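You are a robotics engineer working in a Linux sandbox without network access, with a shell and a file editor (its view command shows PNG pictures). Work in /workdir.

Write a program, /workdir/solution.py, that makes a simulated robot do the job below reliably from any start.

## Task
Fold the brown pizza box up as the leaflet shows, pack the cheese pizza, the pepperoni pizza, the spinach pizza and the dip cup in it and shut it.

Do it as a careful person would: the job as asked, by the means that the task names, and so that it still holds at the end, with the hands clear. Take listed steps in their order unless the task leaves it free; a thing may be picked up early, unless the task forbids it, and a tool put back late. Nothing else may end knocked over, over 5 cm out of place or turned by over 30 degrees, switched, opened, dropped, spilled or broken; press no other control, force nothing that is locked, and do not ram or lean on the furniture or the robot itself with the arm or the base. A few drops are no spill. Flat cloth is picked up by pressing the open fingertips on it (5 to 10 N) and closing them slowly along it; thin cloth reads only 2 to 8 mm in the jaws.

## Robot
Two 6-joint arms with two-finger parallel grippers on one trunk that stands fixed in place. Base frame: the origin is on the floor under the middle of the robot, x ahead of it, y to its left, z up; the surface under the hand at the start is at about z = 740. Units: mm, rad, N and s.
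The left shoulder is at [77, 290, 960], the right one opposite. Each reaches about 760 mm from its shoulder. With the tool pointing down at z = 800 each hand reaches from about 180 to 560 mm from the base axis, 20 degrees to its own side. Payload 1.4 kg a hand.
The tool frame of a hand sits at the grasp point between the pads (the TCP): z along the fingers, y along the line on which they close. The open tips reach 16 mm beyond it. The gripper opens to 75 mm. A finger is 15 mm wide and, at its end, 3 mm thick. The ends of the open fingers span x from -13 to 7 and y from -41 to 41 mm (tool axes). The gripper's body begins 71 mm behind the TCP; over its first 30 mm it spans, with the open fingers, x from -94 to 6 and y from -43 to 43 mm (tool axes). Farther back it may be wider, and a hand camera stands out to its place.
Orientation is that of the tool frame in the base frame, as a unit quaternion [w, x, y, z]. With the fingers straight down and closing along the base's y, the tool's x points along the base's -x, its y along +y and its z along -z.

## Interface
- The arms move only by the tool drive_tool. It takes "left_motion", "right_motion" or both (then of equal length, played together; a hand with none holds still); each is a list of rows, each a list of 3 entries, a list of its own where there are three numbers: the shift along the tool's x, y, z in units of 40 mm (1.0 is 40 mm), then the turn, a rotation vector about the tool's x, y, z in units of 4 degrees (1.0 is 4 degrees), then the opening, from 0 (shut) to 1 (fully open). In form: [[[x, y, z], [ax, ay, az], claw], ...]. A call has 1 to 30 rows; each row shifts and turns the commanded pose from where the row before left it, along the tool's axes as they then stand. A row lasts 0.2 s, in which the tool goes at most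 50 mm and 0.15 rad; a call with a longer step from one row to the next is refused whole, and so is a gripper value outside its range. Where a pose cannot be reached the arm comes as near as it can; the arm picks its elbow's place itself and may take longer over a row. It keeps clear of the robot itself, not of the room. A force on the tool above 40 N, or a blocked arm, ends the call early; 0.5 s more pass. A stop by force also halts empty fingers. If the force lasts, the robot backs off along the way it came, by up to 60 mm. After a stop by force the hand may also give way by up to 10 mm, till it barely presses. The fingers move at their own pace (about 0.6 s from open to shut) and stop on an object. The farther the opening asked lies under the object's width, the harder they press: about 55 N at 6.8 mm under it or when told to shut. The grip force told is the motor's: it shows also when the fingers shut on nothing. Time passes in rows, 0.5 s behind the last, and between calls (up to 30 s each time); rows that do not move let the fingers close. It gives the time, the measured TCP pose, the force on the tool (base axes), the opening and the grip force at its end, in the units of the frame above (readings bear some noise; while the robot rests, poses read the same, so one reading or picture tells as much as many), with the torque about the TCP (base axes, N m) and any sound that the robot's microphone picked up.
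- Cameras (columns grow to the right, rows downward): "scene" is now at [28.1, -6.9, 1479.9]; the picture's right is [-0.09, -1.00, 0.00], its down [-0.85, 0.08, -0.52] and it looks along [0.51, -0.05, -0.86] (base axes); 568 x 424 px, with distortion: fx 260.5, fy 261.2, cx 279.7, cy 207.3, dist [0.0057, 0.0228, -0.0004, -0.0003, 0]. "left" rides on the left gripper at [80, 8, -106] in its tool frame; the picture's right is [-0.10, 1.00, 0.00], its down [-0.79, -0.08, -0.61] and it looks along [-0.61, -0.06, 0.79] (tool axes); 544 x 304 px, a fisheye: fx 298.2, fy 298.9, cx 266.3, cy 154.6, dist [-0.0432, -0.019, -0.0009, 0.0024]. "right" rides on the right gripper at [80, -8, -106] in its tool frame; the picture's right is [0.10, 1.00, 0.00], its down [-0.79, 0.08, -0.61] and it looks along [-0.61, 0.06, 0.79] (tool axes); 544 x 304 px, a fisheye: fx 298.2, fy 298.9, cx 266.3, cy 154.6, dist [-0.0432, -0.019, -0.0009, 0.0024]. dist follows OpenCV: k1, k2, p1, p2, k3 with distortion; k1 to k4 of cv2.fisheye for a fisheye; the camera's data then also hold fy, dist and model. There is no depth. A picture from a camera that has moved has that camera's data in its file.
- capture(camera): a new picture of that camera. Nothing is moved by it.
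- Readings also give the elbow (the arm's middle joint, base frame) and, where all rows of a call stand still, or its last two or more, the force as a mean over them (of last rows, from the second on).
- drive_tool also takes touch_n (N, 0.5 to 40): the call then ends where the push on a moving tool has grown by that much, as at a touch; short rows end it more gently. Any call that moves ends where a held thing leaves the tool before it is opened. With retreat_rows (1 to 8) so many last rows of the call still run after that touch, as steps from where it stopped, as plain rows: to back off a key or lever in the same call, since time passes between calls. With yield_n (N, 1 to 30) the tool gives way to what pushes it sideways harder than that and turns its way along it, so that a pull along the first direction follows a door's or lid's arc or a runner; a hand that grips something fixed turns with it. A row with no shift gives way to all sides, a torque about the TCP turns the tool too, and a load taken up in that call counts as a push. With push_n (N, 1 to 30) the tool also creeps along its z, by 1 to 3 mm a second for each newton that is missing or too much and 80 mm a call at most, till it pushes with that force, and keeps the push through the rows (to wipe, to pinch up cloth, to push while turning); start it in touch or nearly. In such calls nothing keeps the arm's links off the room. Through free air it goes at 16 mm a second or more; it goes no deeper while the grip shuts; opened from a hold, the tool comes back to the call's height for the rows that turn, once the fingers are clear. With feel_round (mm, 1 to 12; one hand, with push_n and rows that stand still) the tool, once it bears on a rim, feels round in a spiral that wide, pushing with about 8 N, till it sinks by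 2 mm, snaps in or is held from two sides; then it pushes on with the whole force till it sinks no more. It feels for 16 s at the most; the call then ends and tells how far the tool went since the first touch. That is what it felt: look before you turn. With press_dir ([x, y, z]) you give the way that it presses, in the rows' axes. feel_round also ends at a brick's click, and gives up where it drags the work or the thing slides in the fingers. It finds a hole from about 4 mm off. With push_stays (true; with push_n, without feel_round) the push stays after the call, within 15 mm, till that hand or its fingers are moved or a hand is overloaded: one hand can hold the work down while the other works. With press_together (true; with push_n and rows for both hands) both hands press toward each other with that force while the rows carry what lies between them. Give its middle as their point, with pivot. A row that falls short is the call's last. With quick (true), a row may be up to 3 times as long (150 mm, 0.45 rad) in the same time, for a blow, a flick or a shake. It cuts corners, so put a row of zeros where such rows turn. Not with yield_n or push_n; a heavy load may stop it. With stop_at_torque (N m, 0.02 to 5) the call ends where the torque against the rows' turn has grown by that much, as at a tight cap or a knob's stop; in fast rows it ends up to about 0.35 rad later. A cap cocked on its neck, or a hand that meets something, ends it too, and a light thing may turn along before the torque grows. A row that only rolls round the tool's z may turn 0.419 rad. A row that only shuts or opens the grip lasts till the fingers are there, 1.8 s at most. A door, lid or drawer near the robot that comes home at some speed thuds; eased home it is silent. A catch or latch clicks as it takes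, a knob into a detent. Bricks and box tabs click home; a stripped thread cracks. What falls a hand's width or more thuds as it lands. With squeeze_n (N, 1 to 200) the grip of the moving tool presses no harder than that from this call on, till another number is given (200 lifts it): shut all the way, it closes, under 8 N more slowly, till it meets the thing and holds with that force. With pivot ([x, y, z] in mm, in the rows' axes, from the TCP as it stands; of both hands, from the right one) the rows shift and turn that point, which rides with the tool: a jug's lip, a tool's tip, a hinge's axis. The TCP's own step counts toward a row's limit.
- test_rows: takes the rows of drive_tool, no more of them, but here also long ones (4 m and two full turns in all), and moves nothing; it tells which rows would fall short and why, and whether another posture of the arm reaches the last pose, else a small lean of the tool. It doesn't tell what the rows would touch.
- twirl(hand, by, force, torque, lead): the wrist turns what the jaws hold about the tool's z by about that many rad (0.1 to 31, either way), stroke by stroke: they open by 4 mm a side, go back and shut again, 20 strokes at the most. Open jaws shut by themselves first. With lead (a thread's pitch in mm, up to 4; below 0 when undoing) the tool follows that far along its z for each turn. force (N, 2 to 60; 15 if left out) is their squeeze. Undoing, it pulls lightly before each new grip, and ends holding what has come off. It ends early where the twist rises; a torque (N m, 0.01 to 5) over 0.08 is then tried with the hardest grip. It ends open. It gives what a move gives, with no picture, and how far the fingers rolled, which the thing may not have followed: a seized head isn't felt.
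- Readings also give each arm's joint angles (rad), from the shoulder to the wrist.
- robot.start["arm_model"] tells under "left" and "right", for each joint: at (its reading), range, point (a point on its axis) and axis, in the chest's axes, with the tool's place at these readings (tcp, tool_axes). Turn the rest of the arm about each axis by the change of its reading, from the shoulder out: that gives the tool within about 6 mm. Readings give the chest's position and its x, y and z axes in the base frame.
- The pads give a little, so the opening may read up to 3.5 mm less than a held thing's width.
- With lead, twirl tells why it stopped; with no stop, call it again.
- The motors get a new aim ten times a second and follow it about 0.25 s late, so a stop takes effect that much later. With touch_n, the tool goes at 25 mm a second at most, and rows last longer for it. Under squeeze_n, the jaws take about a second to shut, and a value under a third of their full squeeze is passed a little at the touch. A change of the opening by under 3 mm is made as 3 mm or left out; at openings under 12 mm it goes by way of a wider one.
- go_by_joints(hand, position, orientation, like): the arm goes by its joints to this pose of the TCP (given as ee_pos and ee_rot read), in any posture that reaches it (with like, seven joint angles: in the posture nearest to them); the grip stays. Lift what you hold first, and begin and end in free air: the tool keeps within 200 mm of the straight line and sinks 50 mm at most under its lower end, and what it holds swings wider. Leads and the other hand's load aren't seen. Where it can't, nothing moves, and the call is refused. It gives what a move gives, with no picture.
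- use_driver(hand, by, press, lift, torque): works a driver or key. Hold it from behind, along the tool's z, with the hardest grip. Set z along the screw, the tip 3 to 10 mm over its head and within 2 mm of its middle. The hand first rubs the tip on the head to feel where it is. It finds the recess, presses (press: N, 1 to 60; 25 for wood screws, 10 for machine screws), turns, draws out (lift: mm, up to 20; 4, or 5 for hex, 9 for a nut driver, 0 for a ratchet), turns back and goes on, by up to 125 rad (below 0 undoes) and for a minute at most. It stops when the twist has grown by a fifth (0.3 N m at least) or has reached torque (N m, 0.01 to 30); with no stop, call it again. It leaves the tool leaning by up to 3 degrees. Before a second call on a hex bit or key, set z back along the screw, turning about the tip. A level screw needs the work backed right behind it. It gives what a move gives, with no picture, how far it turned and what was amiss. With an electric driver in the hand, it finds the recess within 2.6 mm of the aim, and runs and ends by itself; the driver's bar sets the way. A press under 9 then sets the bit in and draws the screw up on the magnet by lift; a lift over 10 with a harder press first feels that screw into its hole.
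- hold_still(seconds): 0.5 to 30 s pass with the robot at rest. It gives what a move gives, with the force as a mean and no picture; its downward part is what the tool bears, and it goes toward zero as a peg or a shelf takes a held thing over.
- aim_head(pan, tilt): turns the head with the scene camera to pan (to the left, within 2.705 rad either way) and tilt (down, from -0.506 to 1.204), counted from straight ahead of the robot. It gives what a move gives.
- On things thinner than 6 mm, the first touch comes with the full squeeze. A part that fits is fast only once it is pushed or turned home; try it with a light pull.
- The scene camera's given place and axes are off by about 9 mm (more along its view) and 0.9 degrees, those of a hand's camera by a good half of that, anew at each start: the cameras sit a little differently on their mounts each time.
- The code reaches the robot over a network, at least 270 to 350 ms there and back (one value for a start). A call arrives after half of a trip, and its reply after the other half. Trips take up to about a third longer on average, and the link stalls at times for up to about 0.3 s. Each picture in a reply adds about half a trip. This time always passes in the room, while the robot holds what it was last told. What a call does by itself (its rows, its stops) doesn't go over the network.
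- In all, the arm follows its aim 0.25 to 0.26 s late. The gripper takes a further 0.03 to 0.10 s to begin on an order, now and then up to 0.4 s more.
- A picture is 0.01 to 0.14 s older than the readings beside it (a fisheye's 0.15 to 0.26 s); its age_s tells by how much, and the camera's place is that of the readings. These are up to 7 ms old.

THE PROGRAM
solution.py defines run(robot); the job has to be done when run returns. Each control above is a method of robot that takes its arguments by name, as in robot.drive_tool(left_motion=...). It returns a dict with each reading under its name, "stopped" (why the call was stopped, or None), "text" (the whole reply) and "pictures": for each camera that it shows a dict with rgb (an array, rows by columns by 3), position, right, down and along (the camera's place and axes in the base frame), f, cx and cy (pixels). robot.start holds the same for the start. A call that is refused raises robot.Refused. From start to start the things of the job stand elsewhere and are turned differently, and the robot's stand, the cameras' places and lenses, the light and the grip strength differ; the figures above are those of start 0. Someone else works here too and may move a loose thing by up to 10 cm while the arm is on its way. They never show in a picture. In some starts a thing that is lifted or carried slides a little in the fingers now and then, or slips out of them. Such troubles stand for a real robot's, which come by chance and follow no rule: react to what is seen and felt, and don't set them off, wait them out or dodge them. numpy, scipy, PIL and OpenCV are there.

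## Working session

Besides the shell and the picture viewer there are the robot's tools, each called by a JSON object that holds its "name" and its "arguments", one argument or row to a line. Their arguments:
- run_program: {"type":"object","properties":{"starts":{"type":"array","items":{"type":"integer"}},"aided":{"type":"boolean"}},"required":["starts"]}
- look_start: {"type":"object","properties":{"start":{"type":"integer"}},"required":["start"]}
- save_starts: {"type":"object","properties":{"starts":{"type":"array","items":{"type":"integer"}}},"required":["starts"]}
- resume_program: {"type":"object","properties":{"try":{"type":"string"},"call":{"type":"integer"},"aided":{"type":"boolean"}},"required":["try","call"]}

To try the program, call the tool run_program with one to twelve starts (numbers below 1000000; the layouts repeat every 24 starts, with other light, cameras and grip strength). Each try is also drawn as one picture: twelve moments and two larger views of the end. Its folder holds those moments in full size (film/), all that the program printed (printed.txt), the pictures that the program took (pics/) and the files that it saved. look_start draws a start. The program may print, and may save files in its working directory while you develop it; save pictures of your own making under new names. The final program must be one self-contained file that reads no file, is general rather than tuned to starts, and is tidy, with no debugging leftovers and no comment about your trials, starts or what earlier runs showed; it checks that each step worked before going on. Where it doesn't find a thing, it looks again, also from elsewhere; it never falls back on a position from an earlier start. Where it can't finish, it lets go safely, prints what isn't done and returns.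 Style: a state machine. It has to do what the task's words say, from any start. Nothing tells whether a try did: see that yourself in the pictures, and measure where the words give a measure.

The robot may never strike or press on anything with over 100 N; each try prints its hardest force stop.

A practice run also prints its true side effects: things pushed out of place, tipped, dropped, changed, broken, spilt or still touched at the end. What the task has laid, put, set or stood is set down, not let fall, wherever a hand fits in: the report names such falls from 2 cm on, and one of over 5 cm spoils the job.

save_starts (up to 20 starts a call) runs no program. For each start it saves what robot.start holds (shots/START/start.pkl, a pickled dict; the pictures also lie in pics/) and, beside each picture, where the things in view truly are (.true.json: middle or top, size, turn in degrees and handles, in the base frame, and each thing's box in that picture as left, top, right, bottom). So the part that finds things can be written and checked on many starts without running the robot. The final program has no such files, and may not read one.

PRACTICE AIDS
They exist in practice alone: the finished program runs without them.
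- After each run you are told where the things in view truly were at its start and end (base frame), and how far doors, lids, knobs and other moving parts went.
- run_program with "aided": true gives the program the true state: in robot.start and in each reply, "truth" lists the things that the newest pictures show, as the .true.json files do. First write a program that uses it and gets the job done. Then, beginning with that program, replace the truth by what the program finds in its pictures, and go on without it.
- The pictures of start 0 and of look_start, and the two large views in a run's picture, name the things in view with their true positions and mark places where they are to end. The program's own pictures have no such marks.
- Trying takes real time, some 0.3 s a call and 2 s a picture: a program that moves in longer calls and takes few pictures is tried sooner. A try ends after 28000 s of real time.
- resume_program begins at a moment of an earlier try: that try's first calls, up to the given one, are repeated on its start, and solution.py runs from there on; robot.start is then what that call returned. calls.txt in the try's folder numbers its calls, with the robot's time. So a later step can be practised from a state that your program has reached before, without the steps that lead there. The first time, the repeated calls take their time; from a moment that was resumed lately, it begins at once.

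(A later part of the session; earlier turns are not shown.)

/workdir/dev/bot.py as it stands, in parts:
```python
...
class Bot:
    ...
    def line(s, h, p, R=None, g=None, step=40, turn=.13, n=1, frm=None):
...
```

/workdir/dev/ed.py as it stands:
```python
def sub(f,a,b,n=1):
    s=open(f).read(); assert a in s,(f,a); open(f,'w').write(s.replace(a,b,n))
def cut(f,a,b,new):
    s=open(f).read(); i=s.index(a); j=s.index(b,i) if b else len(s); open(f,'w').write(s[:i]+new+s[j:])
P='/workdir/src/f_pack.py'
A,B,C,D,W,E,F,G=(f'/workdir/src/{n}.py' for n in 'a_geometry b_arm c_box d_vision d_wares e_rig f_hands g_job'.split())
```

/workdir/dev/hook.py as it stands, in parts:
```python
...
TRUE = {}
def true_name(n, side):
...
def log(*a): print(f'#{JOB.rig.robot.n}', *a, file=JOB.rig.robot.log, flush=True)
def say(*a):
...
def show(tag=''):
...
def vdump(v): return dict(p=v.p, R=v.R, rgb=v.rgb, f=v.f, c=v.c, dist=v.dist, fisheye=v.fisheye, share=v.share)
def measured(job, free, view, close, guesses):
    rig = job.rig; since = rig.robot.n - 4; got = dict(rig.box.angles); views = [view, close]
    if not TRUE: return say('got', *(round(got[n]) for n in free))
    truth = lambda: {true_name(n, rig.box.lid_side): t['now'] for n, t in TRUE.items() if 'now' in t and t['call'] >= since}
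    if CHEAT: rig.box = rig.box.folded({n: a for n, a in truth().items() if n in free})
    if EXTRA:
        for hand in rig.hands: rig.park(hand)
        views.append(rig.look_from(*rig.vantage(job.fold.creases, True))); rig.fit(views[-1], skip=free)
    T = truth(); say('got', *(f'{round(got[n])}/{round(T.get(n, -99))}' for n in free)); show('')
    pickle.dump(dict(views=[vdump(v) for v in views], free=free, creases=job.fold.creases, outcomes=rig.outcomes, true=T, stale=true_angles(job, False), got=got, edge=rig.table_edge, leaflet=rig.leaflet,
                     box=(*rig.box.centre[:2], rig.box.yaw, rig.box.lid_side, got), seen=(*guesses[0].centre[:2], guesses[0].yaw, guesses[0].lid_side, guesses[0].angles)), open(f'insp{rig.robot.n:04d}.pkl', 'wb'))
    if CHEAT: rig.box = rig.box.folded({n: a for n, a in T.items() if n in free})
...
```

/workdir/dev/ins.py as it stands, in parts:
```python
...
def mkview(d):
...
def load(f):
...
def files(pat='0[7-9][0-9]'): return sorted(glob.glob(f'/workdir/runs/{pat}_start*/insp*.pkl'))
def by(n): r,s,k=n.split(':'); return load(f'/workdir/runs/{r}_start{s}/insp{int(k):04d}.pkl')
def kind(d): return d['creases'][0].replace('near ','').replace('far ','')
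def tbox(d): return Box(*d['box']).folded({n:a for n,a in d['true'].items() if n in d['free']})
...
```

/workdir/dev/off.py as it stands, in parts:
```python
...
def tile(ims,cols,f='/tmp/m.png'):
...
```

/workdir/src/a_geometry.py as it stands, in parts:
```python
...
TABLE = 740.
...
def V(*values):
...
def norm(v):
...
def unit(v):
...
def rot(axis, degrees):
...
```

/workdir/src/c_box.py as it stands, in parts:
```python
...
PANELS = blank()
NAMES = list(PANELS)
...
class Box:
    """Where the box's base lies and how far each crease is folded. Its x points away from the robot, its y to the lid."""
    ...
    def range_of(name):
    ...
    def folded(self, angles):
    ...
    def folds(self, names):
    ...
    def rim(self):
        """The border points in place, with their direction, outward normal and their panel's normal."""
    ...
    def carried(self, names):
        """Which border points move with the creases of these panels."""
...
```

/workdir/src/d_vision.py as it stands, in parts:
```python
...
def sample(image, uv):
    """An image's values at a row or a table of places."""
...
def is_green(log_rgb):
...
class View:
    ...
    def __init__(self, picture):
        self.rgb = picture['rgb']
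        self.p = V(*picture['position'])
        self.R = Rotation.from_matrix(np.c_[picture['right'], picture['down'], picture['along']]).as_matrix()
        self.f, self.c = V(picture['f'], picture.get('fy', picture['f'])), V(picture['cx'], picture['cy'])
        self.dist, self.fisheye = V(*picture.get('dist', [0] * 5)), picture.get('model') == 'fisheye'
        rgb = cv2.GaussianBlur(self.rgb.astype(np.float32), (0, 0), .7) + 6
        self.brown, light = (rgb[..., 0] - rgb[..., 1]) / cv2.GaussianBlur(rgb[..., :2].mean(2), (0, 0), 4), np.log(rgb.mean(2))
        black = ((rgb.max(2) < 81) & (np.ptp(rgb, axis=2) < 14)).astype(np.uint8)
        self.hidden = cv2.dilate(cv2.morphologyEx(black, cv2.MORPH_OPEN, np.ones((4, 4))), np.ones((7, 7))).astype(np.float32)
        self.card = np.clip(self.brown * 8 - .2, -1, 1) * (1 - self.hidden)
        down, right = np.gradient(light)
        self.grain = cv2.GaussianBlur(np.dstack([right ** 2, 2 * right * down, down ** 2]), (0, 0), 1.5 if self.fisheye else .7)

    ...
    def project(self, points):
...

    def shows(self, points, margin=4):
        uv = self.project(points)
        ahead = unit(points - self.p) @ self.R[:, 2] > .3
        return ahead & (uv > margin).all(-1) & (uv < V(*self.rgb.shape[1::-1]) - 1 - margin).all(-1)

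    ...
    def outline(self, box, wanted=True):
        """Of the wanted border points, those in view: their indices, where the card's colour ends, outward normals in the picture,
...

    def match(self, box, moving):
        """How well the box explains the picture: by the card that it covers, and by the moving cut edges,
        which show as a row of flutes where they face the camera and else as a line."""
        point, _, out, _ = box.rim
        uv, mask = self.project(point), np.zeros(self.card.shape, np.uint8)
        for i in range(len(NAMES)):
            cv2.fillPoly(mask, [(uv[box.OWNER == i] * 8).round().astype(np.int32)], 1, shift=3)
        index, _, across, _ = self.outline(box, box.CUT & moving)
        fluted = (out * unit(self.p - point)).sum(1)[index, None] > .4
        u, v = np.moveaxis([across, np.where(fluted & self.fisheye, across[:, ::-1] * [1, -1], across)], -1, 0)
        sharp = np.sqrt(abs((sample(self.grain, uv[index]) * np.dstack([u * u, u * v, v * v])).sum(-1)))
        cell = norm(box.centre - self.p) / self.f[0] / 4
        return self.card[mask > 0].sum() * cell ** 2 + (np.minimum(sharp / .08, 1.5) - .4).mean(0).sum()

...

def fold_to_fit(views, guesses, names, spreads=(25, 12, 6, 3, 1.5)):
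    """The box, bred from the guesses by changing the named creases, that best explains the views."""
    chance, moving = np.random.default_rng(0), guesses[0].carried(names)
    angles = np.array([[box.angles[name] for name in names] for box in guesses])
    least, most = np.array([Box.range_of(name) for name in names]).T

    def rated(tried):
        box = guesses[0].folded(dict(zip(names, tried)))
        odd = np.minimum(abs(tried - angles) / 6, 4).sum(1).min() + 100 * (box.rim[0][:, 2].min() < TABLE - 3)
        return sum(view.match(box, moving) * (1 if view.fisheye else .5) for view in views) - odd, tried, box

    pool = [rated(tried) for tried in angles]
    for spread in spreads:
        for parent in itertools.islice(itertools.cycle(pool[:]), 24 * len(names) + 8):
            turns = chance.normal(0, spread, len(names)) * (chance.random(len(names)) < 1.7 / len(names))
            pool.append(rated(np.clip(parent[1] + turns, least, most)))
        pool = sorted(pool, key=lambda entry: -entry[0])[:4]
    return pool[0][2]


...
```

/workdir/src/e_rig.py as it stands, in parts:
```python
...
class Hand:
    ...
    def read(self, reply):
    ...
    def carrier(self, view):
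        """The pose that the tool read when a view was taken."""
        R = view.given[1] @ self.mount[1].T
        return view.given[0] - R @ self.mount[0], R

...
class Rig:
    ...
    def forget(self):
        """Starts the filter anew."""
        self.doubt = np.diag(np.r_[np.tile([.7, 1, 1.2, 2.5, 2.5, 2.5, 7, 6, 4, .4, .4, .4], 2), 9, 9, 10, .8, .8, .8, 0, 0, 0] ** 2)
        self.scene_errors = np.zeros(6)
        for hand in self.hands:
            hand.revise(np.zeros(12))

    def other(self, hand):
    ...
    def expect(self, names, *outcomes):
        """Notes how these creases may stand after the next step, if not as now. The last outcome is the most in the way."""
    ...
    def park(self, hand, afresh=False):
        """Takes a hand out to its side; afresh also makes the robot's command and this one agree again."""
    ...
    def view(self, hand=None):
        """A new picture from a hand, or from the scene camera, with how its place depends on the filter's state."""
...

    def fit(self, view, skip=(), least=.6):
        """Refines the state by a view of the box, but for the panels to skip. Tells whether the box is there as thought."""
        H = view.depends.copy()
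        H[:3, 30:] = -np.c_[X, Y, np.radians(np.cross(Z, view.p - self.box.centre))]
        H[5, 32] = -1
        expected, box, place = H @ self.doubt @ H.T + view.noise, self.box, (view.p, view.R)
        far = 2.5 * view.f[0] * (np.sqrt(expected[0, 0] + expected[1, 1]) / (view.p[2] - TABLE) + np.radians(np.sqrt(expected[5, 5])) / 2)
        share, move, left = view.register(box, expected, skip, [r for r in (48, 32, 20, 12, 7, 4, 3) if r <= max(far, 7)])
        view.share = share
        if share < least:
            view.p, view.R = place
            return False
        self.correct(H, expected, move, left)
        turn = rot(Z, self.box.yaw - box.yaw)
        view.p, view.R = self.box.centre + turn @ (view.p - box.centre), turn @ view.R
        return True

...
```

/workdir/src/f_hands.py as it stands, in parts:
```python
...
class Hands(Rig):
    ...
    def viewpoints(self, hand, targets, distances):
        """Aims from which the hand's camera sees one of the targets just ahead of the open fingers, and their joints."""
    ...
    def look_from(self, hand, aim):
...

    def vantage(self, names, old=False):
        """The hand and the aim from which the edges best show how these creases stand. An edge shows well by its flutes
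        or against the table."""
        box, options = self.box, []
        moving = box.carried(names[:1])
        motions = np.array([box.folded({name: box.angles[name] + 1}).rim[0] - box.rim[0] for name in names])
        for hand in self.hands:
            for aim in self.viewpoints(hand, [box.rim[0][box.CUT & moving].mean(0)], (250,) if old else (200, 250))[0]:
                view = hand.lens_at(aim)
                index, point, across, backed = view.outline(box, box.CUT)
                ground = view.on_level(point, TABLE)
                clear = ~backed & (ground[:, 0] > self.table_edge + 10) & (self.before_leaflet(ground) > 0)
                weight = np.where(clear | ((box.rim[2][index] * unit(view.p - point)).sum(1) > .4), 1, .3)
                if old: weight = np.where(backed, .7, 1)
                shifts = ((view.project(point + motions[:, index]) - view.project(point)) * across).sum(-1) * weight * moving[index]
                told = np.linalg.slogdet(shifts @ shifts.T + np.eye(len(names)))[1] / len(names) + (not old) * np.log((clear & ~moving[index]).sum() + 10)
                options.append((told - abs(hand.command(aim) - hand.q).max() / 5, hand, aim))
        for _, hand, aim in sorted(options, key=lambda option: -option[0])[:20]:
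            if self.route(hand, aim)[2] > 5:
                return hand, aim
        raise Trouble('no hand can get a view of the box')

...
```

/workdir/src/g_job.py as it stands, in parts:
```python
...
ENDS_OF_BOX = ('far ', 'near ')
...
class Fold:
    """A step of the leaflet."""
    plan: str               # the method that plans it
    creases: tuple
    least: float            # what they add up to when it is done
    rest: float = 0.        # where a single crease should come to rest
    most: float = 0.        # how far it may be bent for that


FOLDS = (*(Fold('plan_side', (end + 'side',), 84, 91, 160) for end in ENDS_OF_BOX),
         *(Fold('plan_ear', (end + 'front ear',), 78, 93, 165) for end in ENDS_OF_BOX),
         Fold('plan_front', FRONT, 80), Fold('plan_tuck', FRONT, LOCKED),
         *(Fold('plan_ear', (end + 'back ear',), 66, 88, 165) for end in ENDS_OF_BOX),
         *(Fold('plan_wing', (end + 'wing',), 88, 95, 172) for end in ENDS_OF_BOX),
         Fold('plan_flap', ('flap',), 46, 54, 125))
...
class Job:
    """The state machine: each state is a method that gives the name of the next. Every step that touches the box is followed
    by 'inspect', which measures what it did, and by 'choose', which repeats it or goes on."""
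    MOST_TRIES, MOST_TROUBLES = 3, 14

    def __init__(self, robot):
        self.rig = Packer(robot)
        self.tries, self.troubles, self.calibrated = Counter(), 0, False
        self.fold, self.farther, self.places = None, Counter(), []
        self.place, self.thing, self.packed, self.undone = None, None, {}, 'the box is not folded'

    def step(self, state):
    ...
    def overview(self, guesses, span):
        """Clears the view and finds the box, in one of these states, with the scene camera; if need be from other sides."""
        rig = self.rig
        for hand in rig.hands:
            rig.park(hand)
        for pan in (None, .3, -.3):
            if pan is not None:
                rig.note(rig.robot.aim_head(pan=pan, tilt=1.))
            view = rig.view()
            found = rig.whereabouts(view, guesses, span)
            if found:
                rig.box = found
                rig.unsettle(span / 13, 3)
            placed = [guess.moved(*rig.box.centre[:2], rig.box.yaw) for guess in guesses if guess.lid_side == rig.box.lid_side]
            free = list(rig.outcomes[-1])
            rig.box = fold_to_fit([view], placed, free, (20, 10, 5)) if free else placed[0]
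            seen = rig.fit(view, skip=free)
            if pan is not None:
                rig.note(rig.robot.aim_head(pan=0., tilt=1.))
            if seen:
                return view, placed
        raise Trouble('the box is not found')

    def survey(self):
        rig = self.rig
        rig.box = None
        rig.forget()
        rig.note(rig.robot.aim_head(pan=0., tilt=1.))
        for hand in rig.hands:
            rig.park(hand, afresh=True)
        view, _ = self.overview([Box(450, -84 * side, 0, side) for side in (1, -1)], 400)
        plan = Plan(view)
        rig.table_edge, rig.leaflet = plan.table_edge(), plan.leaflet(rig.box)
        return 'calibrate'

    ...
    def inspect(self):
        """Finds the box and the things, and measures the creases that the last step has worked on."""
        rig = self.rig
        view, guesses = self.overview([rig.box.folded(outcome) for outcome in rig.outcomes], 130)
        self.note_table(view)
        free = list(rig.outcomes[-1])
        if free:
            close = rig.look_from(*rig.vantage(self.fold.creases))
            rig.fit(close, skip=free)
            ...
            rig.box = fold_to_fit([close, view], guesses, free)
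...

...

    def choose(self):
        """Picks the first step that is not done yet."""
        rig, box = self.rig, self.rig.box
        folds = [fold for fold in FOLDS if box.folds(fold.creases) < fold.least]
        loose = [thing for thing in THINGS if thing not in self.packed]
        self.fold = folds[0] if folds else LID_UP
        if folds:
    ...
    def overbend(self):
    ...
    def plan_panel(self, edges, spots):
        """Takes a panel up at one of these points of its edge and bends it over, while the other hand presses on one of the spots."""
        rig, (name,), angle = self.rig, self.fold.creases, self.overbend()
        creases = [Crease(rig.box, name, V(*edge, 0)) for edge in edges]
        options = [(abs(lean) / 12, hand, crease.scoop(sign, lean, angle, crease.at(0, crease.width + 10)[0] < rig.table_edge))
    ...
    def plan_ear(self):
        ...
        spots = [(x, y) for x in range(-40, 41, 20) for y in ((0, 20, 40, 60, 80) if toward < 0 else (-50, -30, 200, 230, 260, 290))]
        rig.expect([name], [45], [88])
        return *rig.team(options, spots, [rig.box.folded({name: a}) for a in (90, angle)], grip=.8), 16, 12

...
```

View /tmp/m.png

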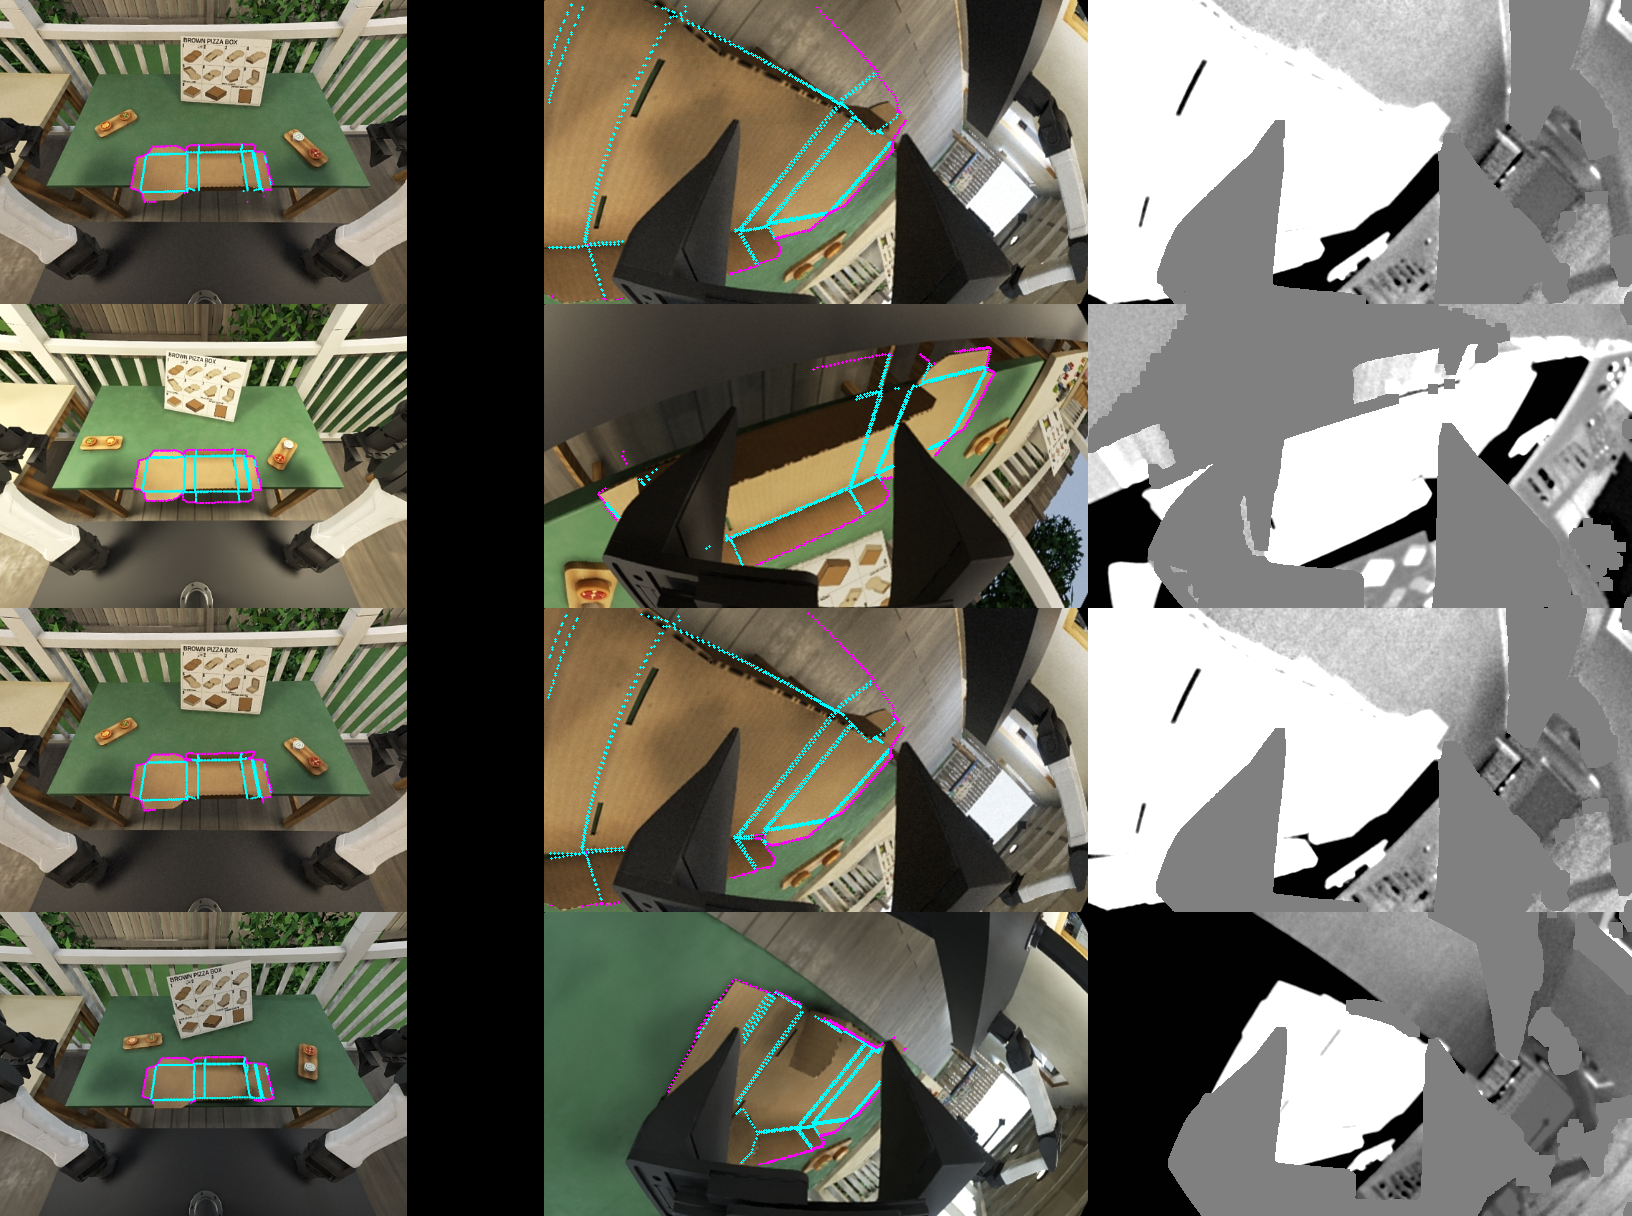

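```bash
cd /workdir; cat > /tmp/v2.py <<'E'
exec(open('/workdir/dev/ins.py').read().split("if __name__")[0])
np.set_printoptions(precision=2)
H={k:[] for k in ('card','dark card','green','floor')}; HS={k:[] for k in H}
def maskof(v,box):
    uv=v.project(box.rim[0]); m=np.zeros(v.card.shape,np.uint8)
    for i in range(len(NAMES)): cv2.fillPoly(m,[(uv[box.OWNER==i]*8).round().astype(np.int32)],1,shift=3)
    return m
for f in files()[::2]:
    d=load(f); tb=tbox(d)
    for k,vd in enumerate(d['views'][:2]):
        if vd['share']<.8: continue
        v=mkview(vd); m=maskof(v,tb); n=9 if k else 5
        L=np.log(cv2.GaussianBlur(v.rgb.astype(np.float32),(0,0),.7)+6); t=v.table_colour
        F=np.dstack([L[...,0]-L[...,1],L[...,0]-L[...,2],L[...,0]-L[...,1]-(t[0]-t[1]),L[...,0]-L[...,2]-(t[0]-t[2]),L[...,1]-t[1]])
        ins=(cv2.erode(m,np.ones((n,n)))>0)&(v.hidden==0); out=(cv2.dilate(m,np.ones((n,n)))==0)&(cv2.dilate(m,np.ones((n*7,n*7)))>0)&(v.hidden==0)
        T=H if k else HS; g=is_green(L)
        T['card'].append(F[ins&(F[...,4]>-.3)][::7]); T['dark card'].append(F[ins&(F[...,4]<-.3)][::7]); T['green'].append(F[out&g][::5]); T['floor'].append(F[out&~g][::5])
for T in (H,HS):
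  for k in T:
    A=np.concatenate(T[k]); print(k.ljust(10),len(A),*np.percentile(A,[2,10,50,90,98],axis=0).T)
E
python3 /tmp/v2.py
```

```text
card       394063 [0.14 0.16 0.23 0.29 0.32] [0.45 0.48 0.64 0.73 0.79] [0.42 0.46 0.51 0.54 0.56] [0.48 0.53 0.58 0.64 0.7 ] [-0.27 -0.19  0.02  0.18  0.23]
dark card  115070 [0.15 0.19 0.27 0.35 0.4 ] [0.44 0.53 0.73 0.89 1.01] [0.41 0.49 0.55 0.61 0.65] [0.41 0.55 0.68 0.81 0.91] [-1.45 -1.18 -0.6  -0.34 -0.31]
green      240900 [-0.41 -0.37 -0.29 -0.21 -0.15] [-0.14 -0.11  0.07  0.16  0.21] [-0.07 -0.04 -0.01  0.04  0.09] [-0.09 -0.04  0.    0.05  0.12] [-0.6  -0.37 -0.06  0.06  0.15]
floor      53546 [-0.1  -0.06  0.07  0.3   0.45] [-0.05  0.07  0.31  0.84  1.18] [0.09 0.17 0.33 0.57 0.73] [-0.03  0.06  0.22  0.78  1.13] [-1.29 -0.77 -0.15  0.38  0.53]
card       110964 [0.12 0.14 0.21 0.27 0.3 ] [0.48 0.51 0.61 0.69 0.77] [0.42 0.47 0.52 0.54 0.57] [0.46 0.51 0.57 0.62 0.69] [-0.24 -0.06  0.14  0.28  0.36]
dark card  14884 [0.15 0.19 0.28 0.35 0.4 ] [0.5  0.57 0.73 0.9  1.04] [0.47 0.52 0.57 0.63 0.67] [0.5  0.57 0.69 0.83 0.97] [-1.36 -1.11 -0.56 -0.34 -0.31]
green      107848 [-0.4  -0.38 -0.3  -0.25 -0.21] [-0.11 -0.09  0.03  0.13  0.19] [-0.06 -0.04 -0.01  0.03  0.07] [-0.11 -0.08 -0.02  0.04  0.11] [-0.54 -0.29 -0.03  0.1   0.18]
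floor      10202 [-0.07  0.02  0.1   0.21  0.35] [0.18 0.22 0.33 0.68 0.89] [0.24 0.32 0.36 0.51 0.63] [0.11 0.15 0.21 0.65 0.84] [-1.1  -0.98 -0.5  -0.12  0.29]
```

```bash
cd /workdir; cat > dev/ev.py <<'E'
exec(open('/workdir/dev/ins.py').read().split("if __name__")[0])
from multiprocessing import Pool
cv2.setNumThreads(1)
if os.environ.get('PATCH'): exec(open(os.environ['PATCH']).read())
def one(f):
    d=load(f); T=d['true']; c=d['creases']
    if not all(n in T for n in c): return None
    vs=[mkview(v) for v in d['views']]; b=Box(*d['box']); s=Box(*d['seen'])
    guesses=[b.folded(o) for o in d['outcomes']]; out=[]
    first=fold_to_fit([vs[0]],guesses,d['free'],(20,10,5))
    for k in WHICH:
        g=fold_to_fit([vs[j] for j in k if j<len(vs)]+[vs[0]],[first]+guesses,d['free']); out.append([round(g.angles[n]) for n in c])
    return kind(d),d['name'],[round(T[n]) for n in c],out
WHICH=eval(os.environ.get('WHICH','[[1],[2]]'))
if __name__=='__main__':
    F=[f for f in files(os.environ.get('PAT','0[7-9][0-9]')) if not sys.argv[1:] or kind(load(f)) in sys.argv[1:]]
    R=collections.defaultdict(list)
    for r in Pool(2).map(one,F):
        if r: R[r[0]].append(r[1:])
    for k,r in R.items():
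        for j in range(len(WHICH)):
            e=np.array([sum(x[2][j])-sum(x[1]) for x in r]); print(k,j,len(r),'bias',np.median(e),'abs',np.percentile(abs(e),[50,80]),*[f'{x[0]} {sum(x[2][j])}/{sum(x[1])}' for x,y in zip(r,e) if abs(y)>6])
E
python3 - <<'E'
exec(open('/workdir/dev/ed.py').read())
sub(D,"""        self.card = np.clip(self.brown * 8 - .2, -1, 1) * (1 - self.hidden)
""","""        warm = np.log(rgb[..., 0] / rgb[..., 2]) - self.table_colour @ V(1, 0, -1)
        by_table = cv2.dilate(is_green(np.log(rgb)).astype(np.uint8), np.ones((5, 5)))
        self.card = np.clip(np.where(by_table, self.brown * 8 - .2, (warm - .37) * 10), -1, 1) * (1 - self.hidden)
""")
E
time python3 dev/ev.py
```

```text
side 0 53 bias 1.0 abs [1. 2.]
side 1 53 bias 1.0 abs [1. 2.]
front ear 0 30 bias 2.0 abs [2.5 4.2] 073:14:212 -2/89 073:21:217 100/89 073:4:213 102/90 073:9:240 97/90
front ear 1 30 bias 3.0 abs [3.5 4.2] 073:21:185 100/90 073:21:217 0/89 074:2:217 95/88
front wall 0 48 bias 2.5 abs [3.  4.6] 073:2:319 240/99 073:20:317 279/269 074:14:324 249/268 074:20:377 278/269 074:21:302 279/269 074:5:362 244/268
front wall 1 48 bias 0.0 abs [3. 4.] 073:2:292 103/96 073:2:407 200/108 073:4:286 240/104 074:5:362 278/268
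back ear 0 14 bias 1.0 abs [1.  1.8] 074:2:406 1/86
back ear 1 14 bias 1.5 abs [1.5 3. ]
wing 0 25 bias 1.0 abs [1. 2.]
wing 1 25 bias 1.0 abs [1.  5.2] 073:14:470 69/60 073:20:462 10/2 074:20:537 7/0
flap 0 5 bias 2.0 abs [2. 3.]
flap 1 5 bias 4.0 abs [4. 8.] 074:14:552 63/55 079:5:545 72/64
back wall 0 2 bias -2.0 abs [5.  6.2] 080:5:714 90/97
back wall 1 2 bias 6.5 abs [6.5 8.6] 080:5:714 107/97
real	5m5.468s
user	9m41.886s
sys	0m0.835s
```

```bash
cd /workdir; cat > dev/v3.py <<'E'
exec(open('/workdir/dev/ins.py').read().split("if __name__")[0])
ims=[]
for n in sys.argv[1:]:
    n,_,k=n.partition('/'); k=int(k or 1)
    d=by(n); tb=tbox(d); v=mkview(d['views'][k]); mv=tb.carried(d['free'])
    print(n,[round(d['got'][k]) for k in d['free']],[round(d['true'].get(k,-99)) for k in d['free']],[round(float(v['share']),2) for v in d['views']],{a:(round(d['got'][a]),round(b)) for a,b in d['stale'].items() if a not in d['free'] and abs(b-d['got'].get(a,b))>3})
    im=v.rgb.copy(); idx,pt,_,_=v.outline(tb,tb.CUT)
    for p in v.project(pt): cv2.circle(im,(int(p[0]+.5),int(p[1]+.5)),1,(0,255,255),-1)
    ims.append(im)
tile(ims,3)
E
python3 dev/v3.py 073:14:212 073:21:217 073:4:213 073:2:319 074:14:324 074:5:362 074:2:406 073:20:317 073:4:286/2
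```

```text
073:14:212 [-2] [89] [0.77, 0.63, 0.43] {'near side': (83, 70), 'far side': (83, 73)}
073:21:217 [100] [89] [0.78, 0.96, 0.8] {'near side': (84, 73), 'far side': (81, 72)}
073:4:213 [102] [90] [0.76, 0.78, 0.43] {'near side': (82, 68), 'far side': (82, 70)}
073:2:319 [57, 39, 3] [60, 37, 2] [0.98, 0.86, 1.0] {'near side': (83, 80)}
074:14:324 [90, 64, 95] [89, 88, 91] [0.97, 0.88, 0.73] {'near side': (86, 90), 'far side': (84, 90), 'far front ear': (86, 90)}
074:5:362 [89, 94, 95] [89, 90, 89] [0.94, 0.8, 0.78] {'near side': (86, 90), 'far side': (87, 90)}
074:2:406 [1] [86] [0.99, 0.97, 0.95] {}
073:20:317 [90, 93, 95] [90, 79, 100] [0.81, 0.91, 0.78] {'near side': (85, 90), 'far side': (82, 90)}
073:4:286 [60, 41, 3] [58, 35, 11] [0.94, 0.85, 0.96] {}
```

View /tmp/m.png

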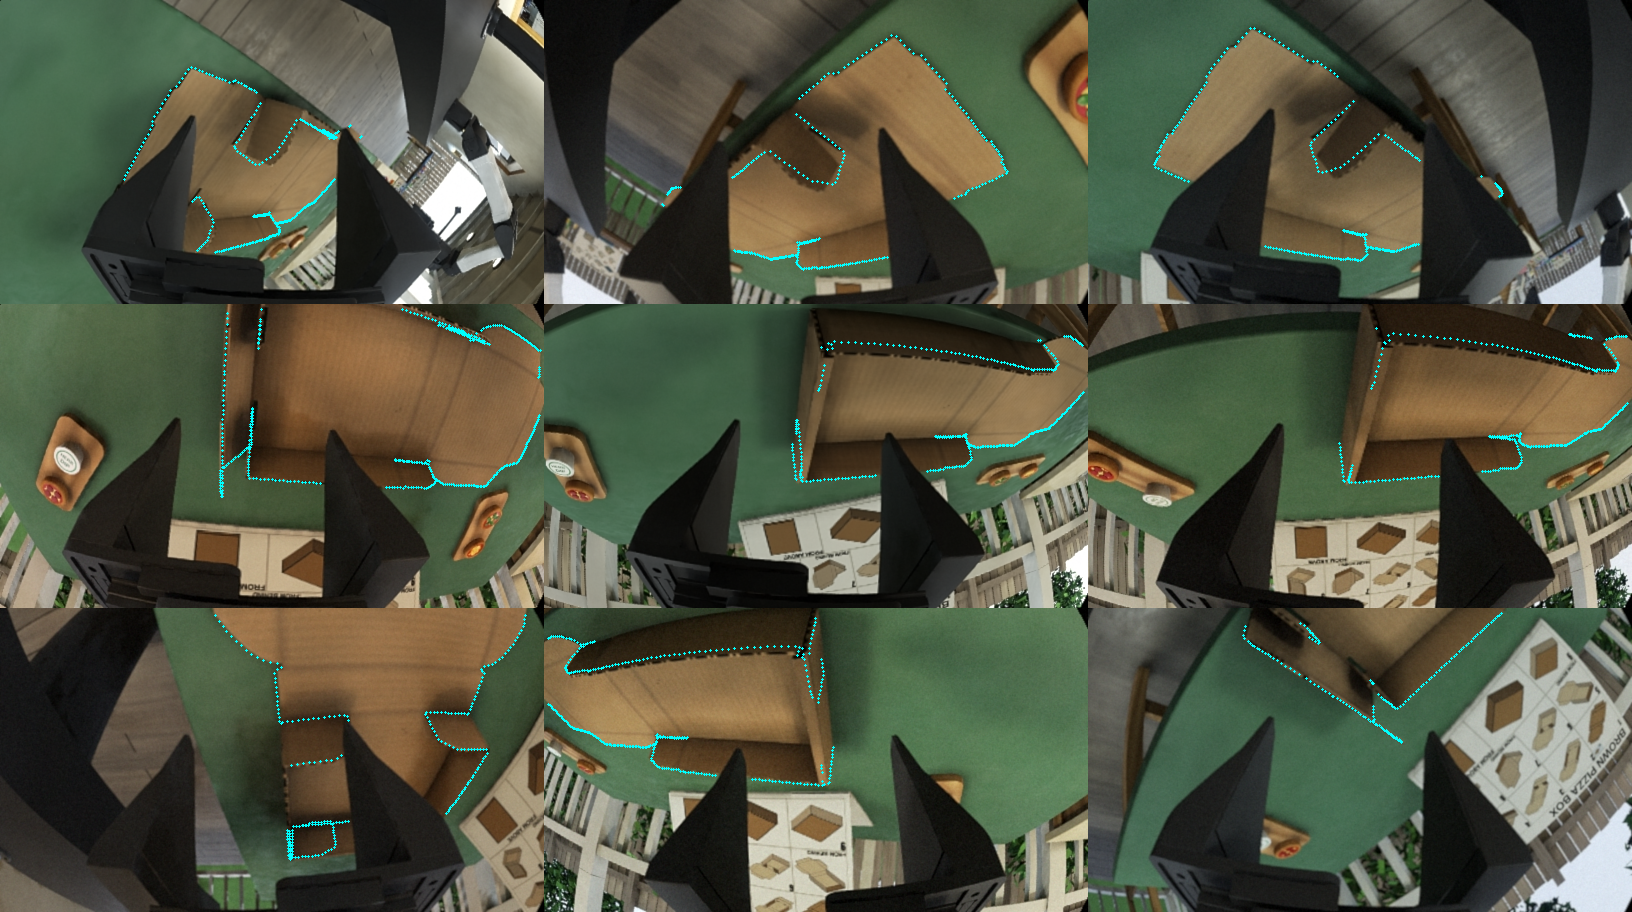

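```bash
cd /workdir; python3 - <<'E'
exec(open('/workdir/dev/ed.py').read())
sub(D,'''    def match(self, box, moving):
        """How well the box explains the picture: by the card that it covers, and by the moving cut edges,
        which show as a row of flutes where they face the camera and else as a line."""''','''    def unclaimed(self, box, moving):
        """The pixels that are away from the cut edges that stay."""
        mask = np.ones(self.card.shape, np.float32)
        for u, v in self.project(self.outline(box, box.CUT & ~moving)[1]).round().astype(int):
            cv2.circle(mask, (u, v), 5 if self.fisheye else 1, 0, -1)
        return mask

    def match(self, box, moving, unclaimed):
        """How well the box explains the picture: by the card that it covers, and by the moving cut edges,
        which show as a row of flutes where they face the camera and else as a line."""''')
sub(D,"(np.minimum(sharp / .08, 1.5) - .4).mean(0).sum()","(np.minimum(sharp / .08, 1.5) - .4).mean(0) @ sample(unclaimed, uv[index])")
cut(D,'def fold_to_fit(','    pool = [rated','''def fold_to_fit(views, guesses, names, spreads=(25, 12, 6, 3, 1.5)):
    """The box, bred from the guesses by changing the named creases, that best explains the views."""
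    chance, moving = np.random.default_rng(0), guesses[0].carried(names)
    angles = np.array([[box.angles[name] for name in names] for box in guesses])
    least, most = np.array([Box.range_of(name) for name in names]).T
    least, most = np.maximum(least, angles.min(0) - 35), np.minimum(most, angles.max(0) + 30)
    masks = [view.unclaimed(guesses[-1], moving) for view in views]

    def rated(tried):
        box = guesses[0].folded(dict(zip(names, tried)))
        odd = np.minimum(abs(tried - angles) / 6, 4).sum(1).min() + 100 * (box.rim[0][:, 2].min() < TABLE - 3)
        return sum(view.match(box, moving, mask) * (1 if view.fisheye else .5) for view, mask in zip(views, masks)) - odd, tried, box

''')
sub('dev/ev.py',"""    first=fold_to_fit([vs[0]],guesses,d['free'],(20,10,5))
""","""    if kind(d)=='front ear' and len(d['free'])==1: d['free'].append(c[0].replace('front ear','side'))
""")
sub('dev/ev.py',"[first]+guesses","guesses")
E
time WHICH='[[1],[2],[1,2]]' python3 dev/ev.py "front ear" "front wall" "back ear" "back wall"
```

```text
front ear 0 30 bias 2.0 abs [2.  3.2] 073:21:217 97/89 073:4:213 97/90
front ear 1 30 bias 3.0 abs [3. 5.]
front ear 2 30 bias 2.5 abs [2.5 3. ] 073:21:217 96/89
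front wall 0 48 bias 2.0 abs [3. 4.] 073:20:317 277/269 074:14:324 248/268 074:20:377 279/269 074:21:302 279/269 074:5:362 278/268
front wall 1 48 bias 0.0 abs [3. 4.] 073:14:285 236/114 073:2:407 193/108
front wall 2 48 bias 1.0 abs [2.5 4. ] 073:20:317 280/269 074:20:377 279/269 074:21:302 278/269 074:5:362 278/268
back ear 0 14 bias 0.5 abs [1.  1.4]
back ear 1 14 bias 2.0 abs [2.  2.4]
back ear 2 14 bias 1.0 abs [1. 2.]
back wall 0 2 bias -0.5 abs [1.5 1.8]
back wall 1 2 bias 4.0 abs [4.  5.2]
back wall 2 2 bias -0.5 abs [1.5 1.8]
real	4m11.502s
user	8m3.656s
sys	0m0.859s
```

```bash
cd /workdir; python3 - <<'E'
exec(open('/workdir/dev/ed.py').read())
sub(D,'''    def shows(self, points, margin=4):''','''    def anchor(self, old, new):
        """Moves the camera along with the box, where that turns out to lie elsewhere."""
        turn = rot(Z, new.yaw - old.yaw)
        self.p, self.R = new.centre + turn @ (self.p - old.centre), turn @ self.R

    def shows(self, points, margin=4):''')
sub(E,'''        turn = rot(Z, self.box.yaw - box.yaw)
        view.p, view.R = self.box.centre + turn @ (view.p - box.centre), turn @ view.R
        return True''','''        for each in (view, *earlier):
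            each.anchor(box, self.box)
        return True''')
sub(E,'''    def fit(self, view, skip=(), least=.6):
        """Refines the state by a view of the box, but for the panels to skip. Tells whether the box is there as thought."""''','''    def fit(self, view, skip=(), least=.6, earlier=()):
        """Refines the state by a view of the box, but for the panels to skip, and keeps earlier views true to it.
        Tells whether the box is there as thought."""''')
cut(F,'    def vantage(','        box, options = self.box, []','''    def vantage(self, names, earlier):
        """The hand and the aim, away from those of the earlier views, from which the edges best show how these creases stand.
        An edge shows well by its flutes or against the table."""
''')
sub(F,"""        for hand in self.hands:
            for aim in self.viewpoints(hand, [box.rim[0][box.CUT & moving].mean(0)], (250,) if old else (200, 250))[0]:""","""        target = box.rim[0][box.CUT & moving].mean(0)
        for hand in self.hands:
            for aim in self.viewpoints(hand, [target], (200, 250))[0]:""")
sub(F,"""                if old: weight = np.where(backed, .7, 1)
""","")
sub(F,"""(not old) * np.log((clear & ~moving[index]).sum() + 10)
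""","""np.log((clear & ~moving[index]).sum() + 10)
                told -= sum(6 * max(.7 - norm(unit(view.p - target) - unit(other.p - target)), 0) for other in earlier)
""")
cut(G,"            close = rig.look_from(*rig.vantage","            short = ","""            views = [view]
            for _ in range(2):
                hand, aim = rig.vantage(self.fold.creases, views[1:])
                rig.park(rig.other(hand))
                views.append(rig.look_from(hand, aim))
                rig.fit(views[-1], skip=free, earlier=views[:-1])
                rig.box = fold_to_fit(views, [rig.box.folded(outcome) for outcome in rig.outcomes], free)
            measured(self, free, views)
""")
sub(G,"view, guesses = self.overview([rig","view = self.overview([rig")
sub(G,"view, _ = self.overview(","view = self.overview(")
sub(G,"return view, placed","return view")
sub(G,"""    most: float = 0.        # how far it may be bent for that
""","""    most: float = 0.        # how far it may be bent for that
    before: str = 'base'    # the panel that bars this step once it is up
""")
sub(G,"84, 91, 160) for","84, 91, 160, end + 'front ear') for")
sub(G,"""78, 93, 165) for end in ENDS_OF_BOX),
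""","""78, 93, 165, 'front wall') for end in ENDS_OF_BOX),
         *(Fold('plan_ear', (end + 'side',), 80, 93, 165, 'front wall') for end in ENDS_OF_BOX),
""")
sub(G,"        folds = [fold for fold in FOLDS if box.folds(fold.creases) < fold.least]\n","        folds = [fold for fold in FOLDS if self.is_due(fold)]\n")
sub(G,"    def choose(self):",'''    def is_due(self, fold):
        """Whether a fold has still to be made. A little less will do where it has been made more than once."""
        box, allowance = self.rig.box, 2 * max(self.tries['make_fold', fold] - 1, 0)
        return box.folds(fold.creases) < fold.least - allowance and box.angles[fold.before] < 30

    def choose(self):''')
sub(G,"""        rig, (name,), angle = self.rig, self.fold.creases, self.overbend()
        toward =""","""        \"\"\"Rolls an ear in. A side that leans out is drawn in by its front ear.\"\"\"
        rig, name, angle = self.rig, self.fold.creases[0].replace('side', 'front ear'), self.overbend()
        toward =""")
sub(G,"        rig.expect([name], [45], [88])\n","        rig.expect([name, PANELS[name][0]][:1 + (toward < 0)], (45, 86), (88, 76), (88, 86))\n")
sub(G,"MOST_TRIES, MOST_TROUBLES = 3, 14","MOST_TRIES, MOST_TROUBLES = 4, 14")
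H='/workdir/dev/hook.py'
cut(H,"def measured(","    T = truth()","""def measured(job, free, views):
    rig = job.rig; since = rig.robot.n - 9; got = dict(rig.box.angles); guesses = [rig.box]
    if not TRUE: say('got', *(round(got[n]) for n in free))
    truth = lambda: {true_name(n, rig.box.lid_side): t['now'] for n, t in TRUE.items() if 'now' in t and t['call'] >= since}
""")
sub(H,"    T = truth(); say('got', *(f'{round(got[n])}/{round(T.get(n, -99))}' for n in free)); show('')","    T = truth()\n    if TRUE: say('got', *(f'{round(got[n])}/{round(T.get(n, -99))}' for n in free)); show('')")
E
cat dev/dry.py dev/ck.py; cat /tmp/t2.py; cat dev/w.sh dev/tr.sh
```

```text
# kinematic dry run of the whole job on a layout: dry.py start...
exec(open('/workdir/dev/off.py').read())
import sys, traceback
class Fake:
    Refused=KeyError
    def __init__(s,n): s.n=0; s.t=0; s.start=start(n); s.guard=99
    def bind(s,job): s.job=job; s.pose={h.name:h.arm.pose(h.sent) for h in job.rig.hands}; s.grip={h.name:h.aim.grip for h in job.rig.hands}
    def reply(s):
        r={'stopped':None,'text':'','clock':s.t}
        for h in s.job.rig.hands:
            p,R=s.pose[h.name]; r[h.name+'_ee_pos']=p; r[h.name+'_ee_rot']=np.roll(Rotation.from_matrix(R).as_quat(),1); r[h.name+'_width']=max(75*s.grip[h.name],s.job.thing.width-1 if s.job.thing else 2.5)
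            low=min((p+R@V(2,y*s.grip[h.name],16))[2] for y in (-37.5,37.5)); r[h.name+'_force']=[0,0,8 if low<742 else 0]
        return r
    def drive_tool(s,**k):
        s.n+=1; n=max(len(v) for a,v in k.items() if a.endswith('_motion')); s.t+=.2*n+.85
        for i in range(n):
            for h in HANDS:
                if h+'_motion' in k:
                    d,w,g=k[h+'_motion'][i]; p,R=s.pose[h]; assert norm(V(*d))*40<=50 and norm(np.radians(V(*w)*4))<=.15,(d,w)
                    s.pose[h]=(p+R@V(*d)*40,R@rotmat(np.radians(V(*w)*4))); s.grip[h]=g
            s.guard=min(s.guard,gap(*[h.balls(h.arm.joints(*s.pose[h.name]),s.grip[h.name],GUARD) for h in s.job.rig.hands]))
        return s.reply()
    def hold_still(s,seconds): s.n+=1; s.t+=seconds; return s.reply()
    def go_by_joints(s,**k): s.n+=1; return s.reply()
LOUD=os.environ.get('LOUD')
def say(*a):
    global COST
    if a[0] in('team','transfer'): COST=a[1] if a[0]=='team' else f'({a[2]},{a[4]})'
    if LOUD: print('    ',*a)
def peek(*a): pass
truly=measured=peek
Rig.view=lambda s,h=None: None
Hand.now=(lambda old: lambda s,tip=TIPS,grip=None: s.aim.by_tip(tip).but(force=0*Z) if hasattr(s,'aim') else old(s,tip,grip))(Hand.now)
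Rig.felt=Hands.expect_box=lambda *a: None
Hand.load=lambda s: s.aim.force
Hands.bear_down=lambda *a: None
Lid.slope_at=lambda s,p: 176
def dry(n,first=None):
    global sightings,locate,Plan,COST
    T=truth(n); fake=Fake(n); job=Job(fake); fake.bind(job); rig=job.rig; job.calibrated=True
    v=View(fake.start['pictures']['scene']); rig.box=truebox(T['brown pizza box'])
    feet={t:V(*T[t.name]['centre'][:2],752) for t in THINGS if t.name in T}
    class P(Plan0):
        def __init__(s,view):
            s.view=v; s.green=np.ones(s.GRID.shape[:2],bool)
            for a,b in ((0,2),(1,3)):
                p,q=(V(*T[THINGS[k].name]['centre'][:2]) for k in (a,b)); u=unit(q-p); d=s.GRID[...,:2]-(p+q)/2
                s.green&=(abs(d@u)>100)|(abs(d@u[::-1].__mul__([1,-1]))>42)
        table_edge=lambda s: edge
        leaflet=lambda s,b: leaf
    edge=Plan0(v).table_edge(); leaf=np.where(abs(Plan0.GRID[0,:,1]+20)<260,np.maximum(Plan0(v).leaflet(rig.box),605),1000); Plan=P
    Packer.things_in=lambda s,view: dict(feet)
    sightings=lambda view,level: {t:[f] for t,f in feet.items()}
    locate=lambda view,thing,top: top
    def inspect(self):
        for h in rig.hands: rig.park(h)
        rig.box=rig.box.folded(rig.outcomes[1 if len(rig.outcomes[0])==3 and 'lid' in rig.outcomes[0] else -1]); feet.update({t:f for t,f in rig.feet.items() if rig.box.holds(f)}); self.note_table(v)
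        if rig.outcomes[-1]: rig.look_from(*rig.vantage(self.fold.creases))
        if rig.box.folds(FRONT)>LOCKED: rig.clicks=2; rig.box=rig.box.folded({e+m:90 for e in('near ','far ') for m in('side','front ear')})
        rig.outcomes=[{}]; return 'choose'
    Job.inspect=inspect
    for h in rig.hands: rig.park(h)
    state='inspect'; out=[]; t0=time.time()
    while state:
        COST=''; fake.guard=99
        if first and state not in ('inspect','choose','shift'):
            if first in (state,job.fold.plan[5:] if state=='make_fold' else ''): first=None
            else:
                keep=Hands.team,Hands.bend,Hands.vantage,Hands.look_from,Packer.transfer; Hands.team=lambda *a,**k:(); Hands.bend=Hands.look_from=lambda *a,**k:None; Hands.vantage=lambda *a:()
                Packer.transfer=lambda s,t,f: s.feet.update({t:s.box.at(0,0,3)})
                getattr(job,state)(); state=job.inspect(); Hands.team,Hands.bend,Hands.vantage,Hands.look_from,Packer.transfer=keep; continue
        try: new=getattr(job,state)()
        except Trouble as e:
            out.append(f'!!{state}: {e}'); 
            if LOUD: traceback.print_exc(limit=-3)
            if state in('inspect','shift') or len(out)>40: break
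            for h in rig.hands: h.cargo=None
            rig.withdraw(); new='inspect'; out.append('')
            if state=='pack': job.note_packed(rig.box.at(0,0)); job.packed={t:(s if norm(s[:2])>1 else V(0,500,0)) for t,s in job.packed.items()}
        if state not in('inspect','choose','finish'): out.append(f'{job.fold.plan[5:] if state=="make_fold" else state}{COST}'+(str(rig.box.centre[:2]) if state=='shift' else ''))
        if fake.guard<9: out.append(f'GUARD{fake.guard:.0f}')
        state=new
    print(n,edge,' '.join(out),f't={fake.t:.0f} cpu={time.time()-t0:.0f}',flush=True)
Plan0=Plan
if __name__=='__main__':
    for n in sys.argv[1:]: dry(int(n),os.environ.get('FIRST'))
exec(open('/workdir/dev/off.py').read())
import io
def thing_named(n): return next(t for t in THINGS if t.name == n)
def ck(run,n):
    class Un(pickle.Unpickler):
        def persistent_load(s,k): return None if k=='robot' else globals()[k[1]]
    return Un(open(glob.glob(f'/workdir/runs/{run}/ck{int(n):04d}.pkl')[0],'rb')).load()
exec(open('/workdir/dev/lv.py').read().split("if __name__")[0])
import time
ims=[]
for n in (688,690,692,694,696,699):
    v=lv('080_start5',n); b=vbox(v); t=time.time(); out=b.axes[:,1]; moving=b.carried(['back wall'])
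    def mk(s,f,d): return b.moved(*(b.centre+d*out)[:2],b.yaw).folded({'back wall':90,'lid':s-90,'flap':f})
    S=[(v.match(mk(s,f,d),moving),s,f,d) for s in range(152,181,3) for f in (10,25,45,65,95) for d in range(-8,21,4)]
    S.sort(reverse=True); T=v.d['true']; print(n,round(T['back wall']+T['lid']),round(T['flap']),(v.d['pose'][:2]-b.centre[:2]).round(),[(round(x[0]),*x[1:]) for x in S[:4]],[(round(x[0]),*x[1:]) for x in S if x[2]==95][:1],round(time.time()-t,1))
    ims.append(draw(v,mk(*S[0][1:]),1))
tile(ims,3)
#!/bin/bash
# w.sh run from to : working hand's lines only
awk -F'[# ]' -v a=$2 -v b=$3 '$2>=a && $2<=b' /workdir/runs/$1/detail.txt | grep -v "fit \|whereab\|press \|withdraw\|let_up\|look_from\|place \|{}\|== \|${4:-zzz}" | grep -v "f \[[^]]*-\(28\|20\|18\|16\|15\)\. *\] load" | sed "s/TRUE \[[^]]*\] [0-9]* //; s/\[ */[/g; s/  */ /g; s/\. / /g; s/\.\]/]/g; s/ \]/]/g; s/ bend / /; s/ aim / /; s/ stroke / /; s/'//g; s/ F \[[^]]*\]//; s/-0 /0 /g" | cut -c1-${W:-150}
#!/bin/bash
# tr.sh run from to : compact TRUE trace
grep "TRUE\|==" /workdir/runs/$1/detail.txt | grep -v "{}" | awk -F'[# ]' -v a=$2 -v b=$3 '$2>=a && $2<=b' | sed "s/TRUE \[[^]]*\] [0-9]* //; s/'//g; s/front ear/fe/g; s/back ear/be/g; s/ side/ s/g; s/near /n/g; s/far /f/g; s/front wall/W/g; s/wall top/T/g; s/inner wall/I/g; s/: / /g; s/,//g" | tr '\n' ' ' | sed 's/#[0-9]* ==/\n==/g; s/#[0-9]* stroke//g; s/  */ /g' | cut -c1-${W:-500}; echo
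```

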